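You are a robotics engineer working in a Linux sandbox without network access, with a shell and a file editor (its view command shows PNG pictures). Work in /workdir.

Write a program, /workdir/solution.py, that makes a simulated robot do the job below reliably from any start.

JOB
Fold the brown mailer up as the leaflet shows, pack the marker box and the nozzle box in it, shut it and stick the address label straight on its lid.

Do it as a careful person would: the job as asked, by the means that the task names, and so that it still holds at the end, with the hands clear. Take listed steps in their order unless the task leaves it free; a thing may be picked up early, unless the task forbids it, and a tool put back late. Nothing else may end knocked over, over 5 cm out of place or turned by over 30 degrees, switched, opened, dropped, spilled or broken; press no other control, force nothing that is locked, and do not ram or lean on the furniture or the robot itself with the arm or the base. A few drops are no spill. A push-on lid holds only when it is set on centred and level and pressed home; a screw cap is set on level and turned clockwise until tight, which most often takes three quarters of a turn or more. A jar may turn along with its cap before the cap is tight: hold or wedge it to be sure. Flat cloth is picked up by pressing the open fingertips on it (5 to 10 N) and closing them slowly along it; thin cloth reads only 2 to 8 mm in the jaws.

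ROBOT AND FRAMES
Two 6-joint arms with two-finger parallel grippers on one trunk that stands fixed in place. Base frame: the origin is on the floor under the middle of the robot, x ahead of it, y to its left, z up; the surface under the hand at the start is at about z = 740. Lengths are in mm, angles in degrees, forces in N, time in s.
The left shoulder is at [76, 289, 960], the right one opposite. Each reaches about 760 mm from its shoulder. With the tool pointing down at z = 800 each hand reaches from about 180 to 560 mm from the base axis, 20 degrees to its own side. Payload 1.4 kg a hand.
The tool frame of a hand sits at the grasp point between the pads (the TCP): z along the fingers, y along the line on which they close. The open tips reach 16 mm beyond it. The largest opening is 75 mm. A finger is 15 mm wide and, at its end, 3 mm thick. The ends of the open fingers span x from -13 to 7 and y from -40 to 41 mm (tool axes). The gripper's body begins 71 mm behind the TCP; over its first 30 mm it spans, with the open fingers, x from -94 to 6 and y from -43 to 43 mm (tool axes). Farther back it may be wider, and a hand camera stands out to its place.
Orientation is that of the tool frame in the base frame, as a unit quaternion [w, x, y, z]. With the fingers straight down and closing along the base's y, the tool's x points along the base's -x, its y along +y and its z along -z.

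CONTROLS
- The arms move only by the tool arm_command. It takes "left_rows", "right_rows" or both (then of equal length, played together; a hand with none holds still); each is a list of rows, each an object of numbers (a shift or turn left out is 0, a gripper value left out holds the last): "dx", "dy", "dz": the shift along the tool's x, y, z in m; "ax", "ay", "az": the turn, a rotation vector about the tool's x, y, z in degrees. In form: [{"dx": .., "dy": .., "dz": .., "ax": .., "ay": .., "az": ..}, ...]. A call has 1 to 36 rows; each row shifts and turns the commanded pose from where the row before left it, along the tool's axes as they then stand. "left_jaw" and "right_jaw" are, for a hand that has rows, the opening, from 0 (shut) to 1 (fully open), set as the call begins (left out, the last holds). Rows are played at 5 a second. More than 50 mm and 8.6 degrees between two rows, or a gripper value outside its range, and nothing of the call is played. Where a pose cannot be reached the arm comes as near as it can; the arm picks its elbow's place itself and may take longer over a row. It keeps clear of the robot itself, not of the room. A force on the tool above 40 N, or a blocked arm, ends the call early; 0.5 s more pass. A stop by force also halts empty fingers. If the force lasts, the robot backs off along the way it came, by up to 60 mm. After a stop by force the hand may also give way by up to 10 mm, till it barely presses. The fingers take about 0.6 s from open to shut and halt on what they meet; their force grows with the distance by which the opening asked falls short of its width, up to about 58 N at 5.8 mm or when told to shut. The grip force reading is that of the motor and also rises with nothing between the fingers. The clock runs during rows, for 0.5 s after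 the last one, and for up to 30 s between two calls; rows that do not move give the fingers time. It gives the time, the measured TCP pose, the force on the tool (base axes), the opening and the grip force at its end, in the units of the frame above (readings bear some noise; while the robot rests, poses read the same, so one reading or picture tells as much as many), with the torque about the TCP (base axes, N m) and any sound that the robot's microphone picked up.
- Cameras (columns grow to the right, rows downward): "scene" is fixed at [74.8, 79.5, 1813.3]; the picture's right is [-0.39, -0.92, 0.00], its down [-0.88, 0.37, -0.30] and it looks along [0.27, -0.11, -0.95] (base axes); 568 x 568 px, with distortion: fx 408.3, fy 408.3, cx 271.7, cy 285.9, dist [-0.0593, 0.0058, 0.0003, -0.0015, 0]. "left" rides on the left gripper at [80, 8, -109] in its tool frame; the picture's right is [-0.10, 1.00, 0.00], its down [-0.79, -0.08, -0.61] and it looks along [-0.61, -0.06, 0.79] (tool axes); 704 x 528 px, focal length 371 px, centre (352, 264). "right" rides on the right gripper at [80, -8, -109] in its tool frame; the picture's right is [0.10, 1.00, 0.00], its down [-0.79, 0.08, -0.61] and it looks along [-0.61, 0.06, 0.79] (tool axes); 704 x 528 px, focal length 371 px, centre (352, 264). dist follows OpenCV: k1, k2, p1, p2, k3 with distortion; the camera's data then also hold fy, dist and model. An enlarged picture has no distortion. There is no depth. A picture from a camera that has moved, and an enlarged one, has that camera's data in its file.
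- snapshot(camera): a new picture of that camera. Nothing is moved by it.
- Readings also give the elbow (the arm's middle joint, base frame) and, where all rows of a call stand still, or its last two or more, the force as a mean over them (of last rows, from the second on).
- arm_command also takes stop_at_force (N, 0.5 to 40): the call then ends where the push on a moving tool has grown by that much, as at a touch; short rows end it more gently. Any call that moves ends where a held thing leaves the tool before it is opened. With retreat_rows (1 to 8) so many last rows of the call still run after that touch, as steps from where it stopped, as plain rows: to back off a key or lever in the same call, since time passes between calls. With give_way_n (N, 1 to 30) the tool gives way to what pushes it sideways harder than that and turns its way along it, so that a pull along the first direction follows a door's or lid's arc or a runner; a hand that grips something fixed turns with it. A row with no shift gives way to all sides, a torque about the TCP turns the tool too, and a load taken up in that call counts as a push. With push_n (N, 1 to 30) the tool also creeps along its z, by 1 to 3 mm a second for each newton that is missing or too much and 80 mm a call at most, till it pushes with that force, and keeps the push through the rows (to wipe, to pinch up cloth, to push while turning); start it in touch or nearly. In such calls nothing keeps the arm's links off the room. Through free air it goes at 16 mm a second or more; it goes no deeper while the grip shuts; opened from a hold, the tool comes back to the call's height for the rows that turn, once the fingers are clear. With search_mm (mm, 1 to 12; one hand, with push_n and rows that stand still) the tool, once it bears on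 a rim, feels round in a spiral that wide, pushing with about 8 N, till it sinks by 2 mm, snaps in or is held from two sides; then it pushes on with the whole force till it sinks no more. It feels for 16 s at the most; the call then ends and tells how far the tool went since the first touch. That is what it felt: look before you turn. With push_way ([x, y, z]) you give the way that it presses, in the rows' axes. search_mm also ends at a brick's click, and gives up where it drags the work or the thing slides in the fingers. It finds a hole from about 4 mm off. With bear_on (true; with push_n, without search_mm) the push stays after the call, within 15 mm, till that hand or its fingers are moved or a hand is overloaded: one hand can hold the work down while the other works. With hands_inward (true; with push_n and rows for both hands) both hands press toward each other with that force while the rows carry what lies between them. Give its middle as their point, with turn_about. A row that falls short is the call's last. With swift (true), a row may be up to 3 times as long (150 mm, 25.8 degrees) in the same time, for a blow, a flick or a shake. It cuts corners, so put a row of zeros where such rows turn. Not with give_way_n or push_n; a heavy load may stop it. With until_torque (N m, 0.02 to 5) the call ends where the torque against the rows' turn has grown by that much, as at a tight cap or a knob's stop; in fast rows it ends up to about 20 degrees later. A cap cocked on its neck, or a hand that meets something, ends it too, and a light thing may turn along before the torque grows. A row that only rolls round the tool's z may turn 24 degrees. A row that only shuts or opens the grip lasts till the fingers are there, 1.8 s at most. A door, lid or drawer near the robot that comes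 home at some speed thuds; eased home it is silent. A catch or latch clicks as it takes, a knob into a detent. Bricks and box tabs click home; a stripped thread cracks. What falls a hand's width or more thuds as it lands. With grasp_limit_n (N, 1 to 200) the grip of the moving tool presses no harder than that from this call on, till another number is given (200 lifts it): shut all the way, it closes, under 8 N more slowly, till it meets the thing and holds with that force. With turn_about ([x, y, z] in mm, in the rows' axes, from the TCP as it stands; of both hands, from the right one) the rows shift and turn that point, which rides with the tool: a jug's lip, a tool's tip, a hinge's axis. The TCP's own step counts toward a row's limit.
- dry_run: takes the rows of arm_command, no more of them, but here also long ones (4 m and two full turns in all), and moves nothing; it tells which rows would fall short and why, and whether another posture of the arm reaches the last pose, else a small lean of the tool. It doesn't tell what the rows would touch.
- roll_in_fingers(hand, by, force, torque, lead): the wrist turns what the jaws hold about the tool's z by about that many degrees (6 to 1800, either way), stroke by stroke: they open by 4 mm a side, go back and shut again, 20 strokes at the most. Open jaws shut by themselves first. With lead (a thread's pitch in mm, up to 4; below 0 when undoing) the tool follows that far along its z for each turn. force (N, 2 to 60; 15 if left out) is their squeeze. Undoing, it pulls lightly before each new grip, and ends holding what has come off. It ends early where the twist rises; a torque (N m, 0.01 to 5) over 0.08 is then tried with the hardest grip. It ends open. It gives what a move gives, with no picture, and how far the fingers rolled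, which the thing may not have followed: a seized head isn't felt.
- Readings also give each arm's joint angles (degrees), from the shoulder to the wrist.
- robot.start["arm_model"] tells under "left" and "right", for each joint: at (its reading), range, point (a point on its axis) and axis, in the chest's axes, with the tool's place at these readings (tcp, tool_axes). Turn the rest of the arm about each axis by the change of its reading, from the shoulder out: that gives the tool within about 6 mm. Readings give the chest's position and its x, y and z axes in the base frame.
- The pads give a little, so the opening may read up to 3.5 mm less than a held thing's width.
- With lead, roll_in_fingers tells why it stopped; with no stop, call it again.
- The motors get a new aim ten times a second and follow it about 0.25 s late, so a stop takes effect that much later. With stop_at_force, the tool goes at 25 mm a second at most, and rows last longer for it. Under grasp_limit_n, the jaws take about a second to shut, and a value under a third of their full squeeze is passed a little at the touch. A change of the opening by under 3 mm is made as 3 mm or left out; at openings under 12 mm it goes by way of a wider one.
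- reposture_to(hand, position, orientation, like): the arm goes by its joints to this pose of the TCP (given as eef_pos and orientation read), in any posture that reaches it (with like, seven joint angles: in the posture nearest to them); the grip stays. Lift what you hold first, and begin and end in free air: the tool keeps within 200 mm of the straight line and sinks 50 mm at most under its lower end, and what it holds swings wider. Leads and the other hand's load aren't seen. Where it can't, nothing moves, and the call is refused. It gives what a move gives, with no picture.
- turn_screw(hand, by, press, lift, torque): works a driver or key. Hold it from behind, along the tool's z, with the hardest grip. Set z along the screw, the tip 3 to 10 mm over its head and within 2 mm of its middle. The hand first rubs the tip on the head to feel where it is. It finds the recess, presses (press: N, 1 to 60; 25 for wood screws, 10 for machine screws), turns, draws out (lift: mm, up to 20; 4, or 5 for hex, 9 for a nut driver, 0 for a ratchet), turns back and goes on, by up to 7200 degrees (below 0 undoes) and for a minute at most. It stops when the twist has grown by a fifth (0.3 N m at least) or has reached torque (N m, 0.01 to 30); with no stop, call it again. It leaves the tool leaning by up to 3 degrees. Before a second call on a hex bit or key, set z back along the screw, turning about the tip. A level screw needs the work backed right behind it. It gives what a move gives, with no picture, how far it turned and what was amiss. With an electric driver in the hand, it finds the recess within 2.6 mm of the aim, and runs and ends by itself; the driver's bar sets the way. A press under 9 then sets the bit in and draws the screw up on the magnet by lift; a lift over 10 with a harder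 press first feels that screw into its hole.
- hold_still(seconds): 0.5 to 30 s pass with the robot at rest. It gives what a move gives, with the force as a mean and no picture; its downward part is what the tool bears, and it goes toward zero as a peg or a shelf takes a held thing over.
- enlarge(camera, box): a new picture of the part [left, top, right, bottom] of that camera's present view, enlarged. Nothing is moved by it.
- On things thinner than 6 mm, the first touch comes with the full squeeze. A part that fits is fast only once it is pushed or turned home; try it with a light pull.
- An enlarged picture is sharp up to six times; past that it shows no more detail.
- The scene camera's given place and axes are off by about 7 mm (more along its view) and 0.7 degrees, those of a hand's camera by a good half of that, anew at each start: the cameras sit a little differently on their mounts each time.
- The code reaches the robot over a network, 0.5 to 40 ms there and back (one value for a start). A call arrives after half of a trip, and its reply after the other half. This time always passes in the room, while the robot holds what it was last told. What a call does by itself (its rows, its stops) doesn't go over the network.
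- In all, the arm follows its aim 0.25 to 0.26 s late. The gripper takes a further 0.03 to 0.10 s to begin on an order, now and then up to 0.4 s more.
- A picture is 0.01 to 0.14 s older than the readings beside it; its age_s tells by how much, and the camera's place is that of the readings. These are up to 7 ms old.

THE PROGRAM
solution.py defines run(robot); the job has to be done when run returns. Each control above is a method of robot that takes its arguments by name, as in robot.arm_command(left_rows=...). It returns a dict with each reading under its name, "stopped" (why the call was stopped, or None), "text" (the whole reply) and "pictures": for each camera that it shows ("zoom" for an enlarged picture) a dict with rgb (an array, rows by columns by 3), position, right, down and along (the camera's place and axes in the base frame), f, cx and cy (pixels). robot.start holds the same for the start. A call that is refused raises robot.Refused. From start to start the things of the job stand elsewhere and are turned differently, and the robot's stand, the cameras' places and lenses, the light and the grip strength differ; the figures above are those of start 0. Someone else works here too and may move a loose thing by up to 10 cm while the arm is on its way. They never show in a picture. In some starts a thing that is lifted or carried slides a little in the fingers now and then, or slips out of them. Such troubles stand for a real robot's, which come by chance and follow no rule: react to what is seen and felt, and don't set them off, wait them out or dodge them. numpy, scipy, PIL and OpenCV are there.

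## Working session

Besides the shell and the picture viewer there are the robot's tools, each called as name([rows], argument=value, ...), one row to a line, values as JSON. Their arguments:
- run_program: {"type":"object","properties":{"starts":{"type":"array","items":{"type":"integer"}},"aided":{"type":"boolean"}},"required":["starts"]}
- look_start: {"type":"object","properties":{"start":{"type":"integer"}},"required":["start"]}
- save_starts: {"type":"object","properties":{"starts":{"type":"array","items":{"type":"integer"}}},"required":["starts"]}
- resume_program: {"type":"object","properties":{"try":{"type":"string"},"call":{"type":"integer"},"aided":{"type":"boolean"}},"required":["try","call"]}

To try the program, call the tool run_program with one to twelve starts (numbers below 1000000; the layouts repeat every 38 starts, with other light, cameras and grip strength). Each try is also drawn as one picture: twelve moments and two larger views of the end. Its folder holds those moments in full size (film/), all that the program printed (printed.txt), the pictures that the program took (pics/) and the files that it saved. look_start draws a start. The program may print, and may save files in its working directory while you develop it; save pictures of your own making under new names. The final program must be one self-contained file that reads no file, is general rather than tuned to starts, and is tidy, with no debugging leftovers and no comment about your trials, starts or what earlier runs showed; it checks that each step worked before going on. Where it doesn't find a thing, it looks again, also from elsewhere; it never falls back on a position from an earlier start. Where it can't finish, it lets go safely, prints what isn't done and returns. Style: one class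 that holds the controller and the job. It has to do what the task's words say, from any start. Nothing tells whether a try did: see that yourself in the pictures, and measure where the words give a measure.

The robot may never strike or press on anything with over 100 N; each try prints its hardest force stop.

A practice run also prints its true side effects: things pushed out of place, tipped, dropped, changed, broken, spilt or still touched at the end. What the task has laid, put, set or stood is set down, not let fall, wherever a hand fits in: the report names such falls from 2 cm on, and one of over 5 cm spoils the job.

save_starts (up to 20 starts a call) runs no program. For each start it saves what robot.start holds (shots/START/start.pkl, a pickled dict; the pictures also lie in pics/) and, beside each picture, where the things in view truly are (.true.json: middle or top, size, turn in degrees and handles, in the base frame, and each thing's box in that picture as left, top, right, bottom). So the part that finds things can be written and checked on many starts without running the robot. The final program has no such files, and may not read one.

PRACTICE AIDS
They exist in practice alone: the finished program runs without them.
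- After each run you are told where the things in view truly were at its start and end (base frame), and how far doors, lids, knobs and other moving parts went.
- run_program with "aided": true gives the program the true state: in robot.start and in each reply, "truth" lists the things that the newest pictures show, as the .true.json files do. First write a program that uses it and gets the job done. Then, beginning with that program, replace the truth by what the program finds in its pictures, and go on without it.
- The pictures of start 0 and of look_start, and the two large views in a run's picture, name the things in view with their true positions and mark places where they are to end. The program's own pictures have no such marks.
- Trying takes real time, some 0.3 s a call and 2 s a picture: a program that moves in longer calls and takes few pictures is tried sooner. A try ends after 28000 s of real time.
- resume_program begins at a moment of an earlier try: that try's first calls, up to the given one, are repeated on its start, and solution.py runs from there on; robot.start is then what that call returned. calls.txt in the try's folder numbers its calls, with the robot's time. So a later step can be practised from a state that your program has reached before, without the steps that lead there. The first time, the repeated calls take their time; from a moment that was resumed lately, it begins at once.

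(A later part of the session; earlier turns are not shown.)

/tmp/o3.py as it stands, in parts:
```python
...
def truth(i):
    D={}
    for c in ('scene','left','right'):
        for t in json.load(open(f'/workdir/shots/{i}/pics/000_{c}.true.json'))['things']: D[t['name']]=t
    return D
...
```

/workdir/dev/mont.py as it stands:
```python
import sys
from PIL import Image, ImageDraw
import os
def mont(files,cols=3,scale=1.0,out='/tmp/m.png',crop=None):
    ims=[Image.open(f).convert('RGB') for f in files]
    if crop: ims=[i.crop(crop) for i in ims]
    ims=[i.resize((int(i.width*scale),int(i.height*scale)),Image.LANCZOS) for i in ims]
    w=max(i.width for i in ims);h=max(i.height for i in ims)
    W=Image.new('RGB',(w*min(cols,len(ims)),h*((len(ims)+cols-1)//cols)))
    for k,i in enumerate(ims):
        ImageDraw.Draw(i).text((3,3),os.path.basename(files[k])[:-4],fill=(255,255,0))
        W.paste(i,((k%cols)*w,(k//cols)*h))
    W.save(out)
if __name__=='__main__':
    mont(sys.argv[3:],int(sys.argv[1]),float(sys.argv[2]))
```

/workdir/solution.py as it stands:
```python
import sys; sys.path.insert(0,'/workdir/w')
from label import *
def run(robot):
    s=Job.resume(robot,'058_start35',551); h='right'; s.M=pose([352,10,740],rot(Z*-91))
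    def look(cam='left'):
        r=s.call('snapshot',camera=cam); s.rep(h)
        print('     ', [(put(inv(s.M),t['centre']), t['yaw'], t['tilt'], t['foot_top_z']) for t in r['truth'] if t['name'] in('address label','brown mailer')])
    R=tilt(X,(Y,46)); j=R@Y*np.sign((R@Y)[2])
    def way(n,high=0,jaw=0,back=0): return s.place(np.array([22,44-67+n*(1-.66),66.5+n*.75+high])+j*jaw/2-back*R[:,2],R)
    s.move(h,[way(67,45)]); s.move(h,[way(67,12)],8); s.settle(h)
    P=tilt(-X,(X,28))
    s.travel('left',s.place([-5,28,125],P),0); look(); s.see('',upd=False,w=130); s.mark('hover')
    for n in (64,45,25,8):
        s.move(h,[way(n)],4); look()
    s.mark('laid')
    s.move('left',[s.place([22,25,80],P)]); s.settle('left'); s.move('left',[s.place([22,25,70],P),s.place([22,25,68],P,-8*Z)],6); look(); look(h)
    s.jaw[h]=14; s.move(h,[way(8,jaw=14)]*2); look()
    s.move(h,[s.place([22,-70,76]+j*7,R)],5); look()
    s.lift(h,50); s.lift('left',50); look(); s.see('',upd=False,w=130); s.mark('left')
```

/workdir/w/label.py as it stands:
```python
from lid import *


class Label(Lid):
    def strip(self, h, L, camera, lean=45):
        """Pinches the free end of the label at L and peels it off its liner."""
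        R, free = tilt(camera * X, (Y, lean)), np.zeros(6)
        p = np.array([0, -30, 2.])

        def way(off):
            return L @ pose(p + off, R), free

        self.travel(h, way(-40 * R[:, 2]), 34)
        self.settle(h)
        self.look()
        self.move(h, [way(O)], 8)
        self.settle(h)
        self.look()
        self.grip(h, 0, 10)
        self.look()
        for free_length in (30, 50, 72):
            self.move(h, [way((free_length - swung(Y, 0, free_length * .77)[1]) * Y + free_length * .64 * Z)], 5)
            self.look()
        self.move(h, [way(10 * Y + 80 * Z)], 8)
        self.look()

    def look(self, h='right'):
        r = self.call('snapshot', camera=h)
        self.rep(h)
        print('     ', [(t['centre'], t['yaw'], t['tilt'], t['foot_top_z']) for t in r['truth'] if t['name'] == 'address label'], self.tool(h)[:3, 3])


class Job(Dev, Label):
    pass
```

resume_program(try="058_start35", call=551, aided=true)

```text
start 35: the program ran to its end; ended at 967 s after 36 calls; force stops 0; side effects: none; picture: runs/059_start35/film.png
truly, at the start (base frame, mm): brown mailer middle [408.0, -31.0, 741.0], turned -90.0 degrees; marker box middle [412.0, 330.0, 758.0], turned 32.0 degrees; brown mailer inside top [412.0, -31.0, 743.0], turned -90.0 degrees; nozzle box middle [483.0, 375.0, 758.0], turned 32.0 degrees; address label middle [463.0, -379.0, 815.0], turned -95.0 degrees; brown mailer right front ear middle [321.0, -147.0, 741.0], turned to -0.0 degrees (shut 90.0, open 0.0); brown mailer front wall middle [319.0, -32.0, 741.0], turned to 0.0 degrees (shut 90.0, open 0.0); brown mailer right outer wall middle [408.0, -157.0, 741.0], turned to -0.0 degrees (shut 90.0, open 0.0); brown mailer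 right wall top middle [409.0, -193.0, 741.0], turned to 0.0 degrees (shut 90.0, open 0.0); brown mailer right inner wall middle [409.0, -228.0, 741.0], turned to 0.0 degrees (shut 90.0, open 0.0); brown mailer left front ear middle [320.0, 83.0, 741.0], turned to -0.0 degrees (shut 90.0, open 0.0); brown mailer left wall top middle [407.0, 131.0, 741.0], turned to 0.0 degrees (shut 90.0, open 0.0); brown mailer left inner wall middle [407.0, 166.0, 741.0], turned to 0.0 degrees (shut 90.0, open 0.0); brown mailer left outer wall middle [407.0, 95.0, 741.0], turned to -0.0 degrees (shut 90.0, open 0.0); brown mailer right back ear middle [496.0, -146.0, 741.0], turned to 0.0 degrees (shut 90.0, open 0.0); brown mailer back wall middle [497.0, -31.0, 741.0], turned to -0.0 degrees (shut 90.0, open 0.0)
truly, at the end (base frame, mm): brown mailer middle [350.0, 11.0, 741.0], turned -92.0 degrees; address label middle [353.0, -20.0, 807.0], turned -91.0 degrees; brown mailer lid middle [350.0, 11.0, 804.0], turned to 91.2 degrees (shut 90.0, open 0.0); brown mailer back wall middle [406.0, 9.0, 774.0], turned to 91.2 degrees (shut 90.0, open 0.0); brown mailer right wall top middle [347.0, -80.0, 807.0], turned to 88.1 degrees (shut 90.0, open 0.0); brown mailer front wall middle [293.0, 13.0, 774.0], turned to 89.2 degrees (shut 90.0, open 0.0); brown mailer tuck flap middle [296.0, 13.0, 773.0], turned to 88.4 degrees (shut 90.0, open 0.0); brown mailer right lid wing middle [348.0, -72.0, 780.0], turned to 89.1 degrees (shut 90.0, open 0.0); brown mailer left wall top middle [353.0, 101.0, 807.0], turned to 85.0 degrees (shut 90.0, open 0.0); brown mailer right inner wall middle [347.0, -76.0, 775.0], turned to 91.3 degrees (shut 90.0, open 0.0); brown mailer right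 outer wall middle [347.0, -83.0, 774.0], turned to 89.6 degrees (shut 90.0, open 0.0); brown mailer left lid wing middle [354.0, 91.0, 780.0], turned to 93.5 degrees (shut 90.0, open 0.0); brown mailer right front ear middle [315.0, -78.0, 773.0], turned to 89.5 degrees (shut 90.0, open 0.0); brown mailer left inner wall middle [353.0, 97.0, 775.0], turned to 94.4 degrees (shut 90.0, open 0.0); brown mailer left outer wall middle [354.0, 104.0, 774.0], turned to 89.6 degrees (shut 90.0, open 0.0); brown mailer left front ear middle [322.0, 102.0, 773.0], turned to 89.5 degrees (shut 90.0, open 0.0)
truly, parts that move: brown mailer right front ear turns from 90 (shut) to 0 (open) degrees: -0 at the start, -0 to 89.5 on the way, 89.5 at the end; brown mailer front wall turns from 90 (shut) to 0 (open) degrees: 0 at the start, 0 to 89.3 on the way, 89.2 at the end; brown mailer right outer wall turns from 90 (shut) to 0 (open) degrees: -0 at the start, -0 to 89.6 on the way, 89.6 at the end; brown mailer right wall top turns from 90 (shut) to 0 (open) degrees: 0 at the start, 0 to 88.1 on the way, 88.1 at the end; brown mailer right inner wall turns from 90 (shut) to 0 (open) degrees: 0 at the start, 0 to 91.3 on the way, 91.3 at the end; brown mailer left front ear turns from 90 (shut) to 0 (open) degrees: -0 at the start, -0 to 89.5 on the way, 89.5 at the end; brown mailer left wall top turns from 90 (shut) to 0 (open) degrees: 0 at the start, 0 to 85 on the way, 85 at the end; brown mailer left inner wall turns from 90 (shut) to 0 (open) degrees: 0 at the start, 0 to 94.4 on the way, 94.4 at the end
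559  r tip [ 22.4  -4.  128.3] err [ 0.4 -3.8 -0.4] F [-0.3  1.5  1. ] w 0.4
      [(array([ 28.8,  14.5, 108. ]), -91.0, 49, [816.0, 881.0])]
560  tf=88 | M None
== MARK hover 561
563  r tip [ 24.2  -5.8 115.1] err [ 2.2 -4.6  0.6] F [-0.5  1.2  2.4] w 0.4
      [(array([30.8, 14.5, 98. ]), -91.0, 45, [808.0, 868.0])]
565  r tip [ 24.1 -12.1  99.6] err [ 2.1 -4.4 -0.6] F [-0.4  0.5  0.5] w 0.4
      [(array([30.8, 13.5, 90. ]), -91.0, 30, [808.0, 852.0])]
567  r tip [ 24.6 -19.8  86. ] err [ 2.6 -5.3  0.7] F [-1.   0.2  1.3] w 0.4
      [(array([30.9,  8.5, 83. ]), -91.0, 18, [808.0, 839.0])]
569  r tip [ 24.2 -23.7  73.5] err [ 2.2 -3.4  0.9] F [-0.4  0.4  1.2] w 0.4
      [(array([30.9,  5.5, 76. ]), -91.0, 4, [805.0, 826.0])]
== MARK laid 570
577  r tip [ 23.7 -24.   73.5] err [ 1.7 -3.7  1. ] F [-1.1  0.1  1.2] w 0.4
      [(array([29.9,  5.5, 75. ]), -91.0, 2, [805.0, 825.0])]
578  r tip [ 23.7 -24.   73.5] err [ 1.7 -3.7  1. ] F [-1.1  0.1  1.2] w 0.4
      [(array([-1., -2.,  1.]), -92.0, 0, [740.0, 743.0]), (array([29.9,  5.5, 75. ]), -91.0, 2, [805.0, 825.0])]
580  r tip [ 22.2 -20.4  77.5] err [ 0.2 -5.  -0.1] F [-0.3 -1.3 -1. ] w 14.4
      [(array([-1., -2.,  1.]), -92.0, 0, [740.0, 743.0]), (array([29.9,  3.5, 74. ]), -91.0, 2, [805.0, 823.0])]
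582  r tip [ 23.9 -68.9  81.1] err [ 1.9 -3.8  0.1] F [-1.5 -0.3  0. ] w 14.4
      [(array([-1., -2.,  1.]), -92.0, 0, [740.0, 743.0]), (array([30. ,  1.5, 67. ]), -91.0, 2, [805.0, 808.0])]
585  r tip [ 22.7 -68.6 133.8] err [ 0.7 -3.5  2.8] F [ 0.6  1.2 -0.9] w 14.4
      [(array([-1., -2.,  1.]), -92.0, 0, [740.0, 743.0]), (array([30. ,  1.5, 67. ]), -91.0, 2, [805.0, 808.0])]
586   | M (array([-1., -2.,  1.]), -92.0, 0)
== MARK left 587
```

```bash
cd /workdir; python dev/mont.py 4 0.45 $(ls runs/059_start35/pics/*.png | tail -12)
```

```text
(no output)
```

View /tmp/m.png

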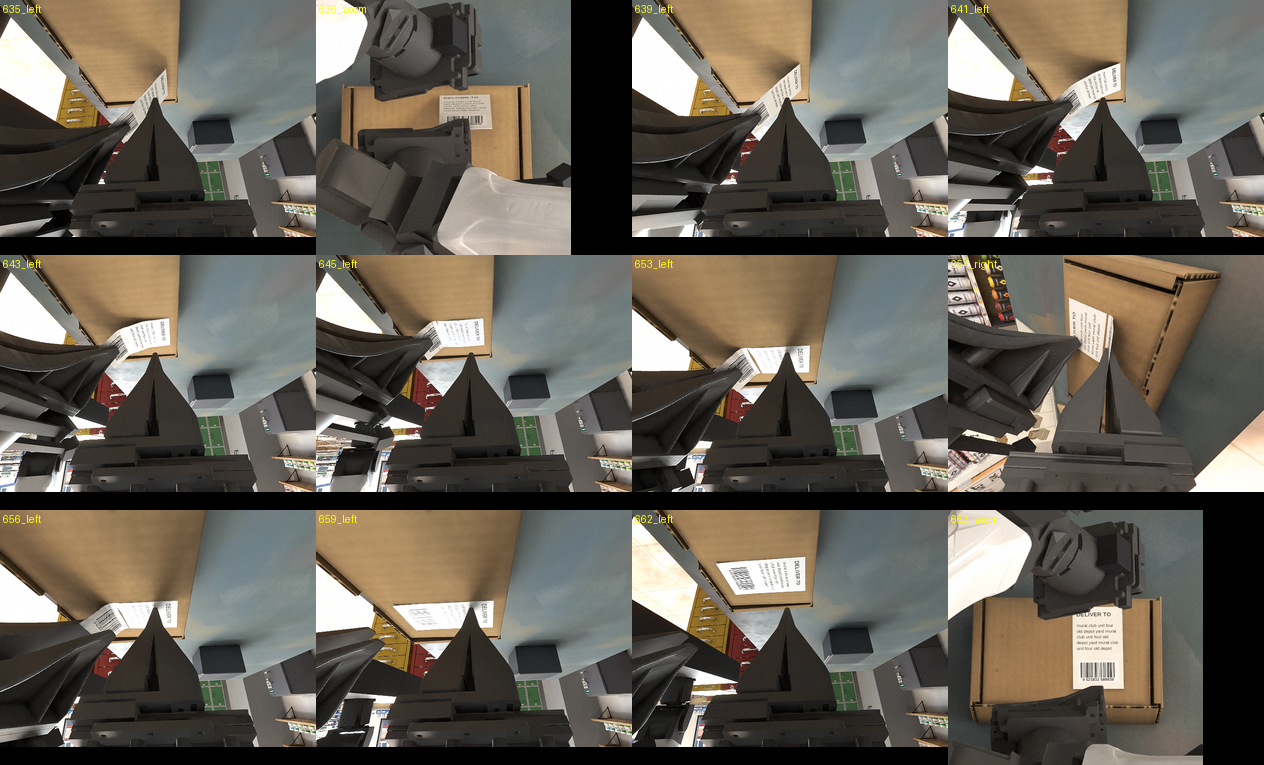

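```bash
cd /workdir
sed -n 1,40p dev/job.py; grep -l "drag" runs/*/solution.py; ls runs/005_start35 runs/005_start5 | head -20; cat runs/005_start35/solution.py; ls /tmp/*.py /tmp/*.pkl
```

```text
from core import *
X,Y,Z=np.eye(3)
def tilt(cam,*leans):
    R=frame(-Z,cam)
    for to,deg in leans: R=rv(unit(np.cross(-Z,to))*deg)@R
    return R
class Job(Dev):
    def see(s,tag='',cam='scene',upd=True):
        s.st(tag,cam); m=s.truth.get('brown mailer')
        if m and upd: s.M=T([*m['centre'][:2],740],rv([0,0,m['yaw']]))
    def G(s,p,R,f=(0,0,0),back=(0,0,0),jaw=0):
        return s.M@T(p,R)@T([0,-np.sign(R[:,1]@back)*jaw/2,0]),s.M[:3,:3]@np.array(f,float)
    def W(s,p,R,loads):
        f=sum(np.r_[F,np.cross(np.array(a)-p,F)] for a,F in loads); return s.M@T(p,R),np.r_[s.M[:3,:3]@f[:3],s.M[:3,:3]@f[3:]]
    def mv(s,h,goals,jaw=None,**k):
        if jaw is not None: k[h+'_jaw']=jaw/75
        return s.go(**{h:goals},**k)
    def where(s,h): return np.linalg.inv(s.M)@s.tool(h,s.qg[h])
    def force(s,h): return s.M[:3,:3].T@s.r[h+'_contact_force']
    def up(s,h,z=90,dx=0):
        W=s.where(h); p=W[:3,3]
        s.mv(h,[s.G(p+2*Z,W[:3,:3]),s.G([p[0]+dx,p[1],z],W[:3,:3])])
    def hold(s,h,p,jaw=75,deg=35,f=18,az=0):
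        c=rv(Z*az*SIDE[h])@X*SIDE[h]; R=tilt(c,(-c,deg)); p=np.array([*p,0.])
        s.fly(h,s.G(p+80*Z,R),jaw); s.mv(h,[s.G(p+12*Z,R)]); s.settle(h,tol=2)
        s.mv(h,[s.G(p+5*Z,R),s.G(p+4*Z,R,-f*Z)],step=12)
    def drag(s,h,M):
        g=SIDE[h]; R=tilt(g*X,(-g*X,15))
        s.hold(h,(0,0),75,15,8); s.M=M
        s.mv(h,[s.G(4*Z,R,-8*Z)],step=8,turn=3); s.rep(h,'drag',M); s.up(h,80)
    def peel(s,h,o,u,L,cam,P=8,Ft=3,side=0,top=50,deg=10,jaw=42,first=None,dbg=False):
        o=np.array([*o,0.]); e=o+u*L; O=np.zeros(3); dz=6*np.sin(np.radians(side))*Z
        Q=lambda p,f=O,a=0:s.G(p+dz,tilt(cam,(-cam,side),(-u,deg+max(0,a-12)*.55)),f,u,jaw)
        s.fly(h,Q(e+u*8+Z*25),jaw)
        if first: first()
        s.mv(h,[Q(e+u*5+Z*6)],step=6); s.settle(h)
        s.mv(h,[Q(e+u*4-Z,-1.5*Z),Q(e+u*4-Z,-3*Z)],step=3); dbg and s.rep(h,'land',s.M)
        s.mv(h,[Q(e-Z,-4*u-3*Z)],step=5); dbg and s.rep(h,'slide',s.M)
        s.mv(h,[Q(e-Z,-P*u-3*Z)],step=5); s.rep(h,'pre',s.M)
        for A in ((0,2,4,7,10),(14,18,24),(30,top)):
runs/024_start35/solution.py
runs/005_start35:
cal.pkl
calls.txt
film
film.png
pics
printed.txt
solution.py

runs/005_start5:
cal.pkl
calls.txt
film
film.png
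pics
printed.txt
solution.py
import sys; sys.path.insert(0,'/workdir/dev')
from base import *
def run(robot):
    c=Ctl(robot); rng=np.random.default_rng(1); log=[]
    arms={h:Arm(robot.start['arm_model'][h]) for h in('left','right')}
    m=[t for t in robot.start['truth'] if t['name']=='brown mailer'][0]; mc=np.array(m['centre'])
    park={'left':T([250,380,1000],DOWN),'right':T([250,-380,1000],DOWN)}
    c.go(left=[park['left']],right=[park['right']])
    for h,sg in(('left',1),('right',-1)):
        n=0
        while n<16:
            R=rv([0,0,-sg*35+rng.uniform(-70,70)])@rv([rng.uniform(-35,35),rng.uniform(-35,35),0])@DOWN
            p=mc+[rng.uniform(-60,100),rng.uniform(-120,120),rng.uniform(80,200)]
            G=T(p,R); q,e=arms[h].ik(G,joints(c.r,h),8)
            if e>1: continue
            c.go(**{h:[G]},step=40,turn=8)
            c.go(**{h:[G]*2})
            r=c.call('snapshot',camera=h); n+=1
            log.append(dict(h=h,cmd=G,r={k:v for k,v in c.r.items() if k not in('pictures','truth')},pic=r['pictures'][h]))
        c.go(**{h:[park[h]]})
    pickle.dump(dict(log=log,m=m,model=robot.start['arm_model']),open('cal.pkl','wb'))
    print([k for k in r if k!='truth'])
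/tmp/005_start35.pkl
/tmp/005_start5.pkl
/tmp/a.py
/tmp/k.py
/tmp/o1.py
/tmp/o2.py
/tmp/o3.py
/tmp/reach.py
/tmp/t.py
/tmp/t2.py
/tmp/t3.py
```

```bash
cd /workdir; ls; wc -l w/*.py dev/*.py
```

```text
dev
pics
runs
shots
solution.py
start0
summ.py
w
  228 w/ctl.py
   39 w/dev.py
  201 w/geo.py
   34 w/label.py
  123 w/lid.py
  177 w/ops.py
   32 w/opt.py
   42 w/stub.py
   76 dev/base.py
  140 dev/core.py
   18 dev/geom.py
   98 dev/job.py
   21 dev/lay.py
   15 dev/mont.py
   20 dev/rect0.py
   39 dev/stub.py
   58 dev/vis.py
 1361 total
```

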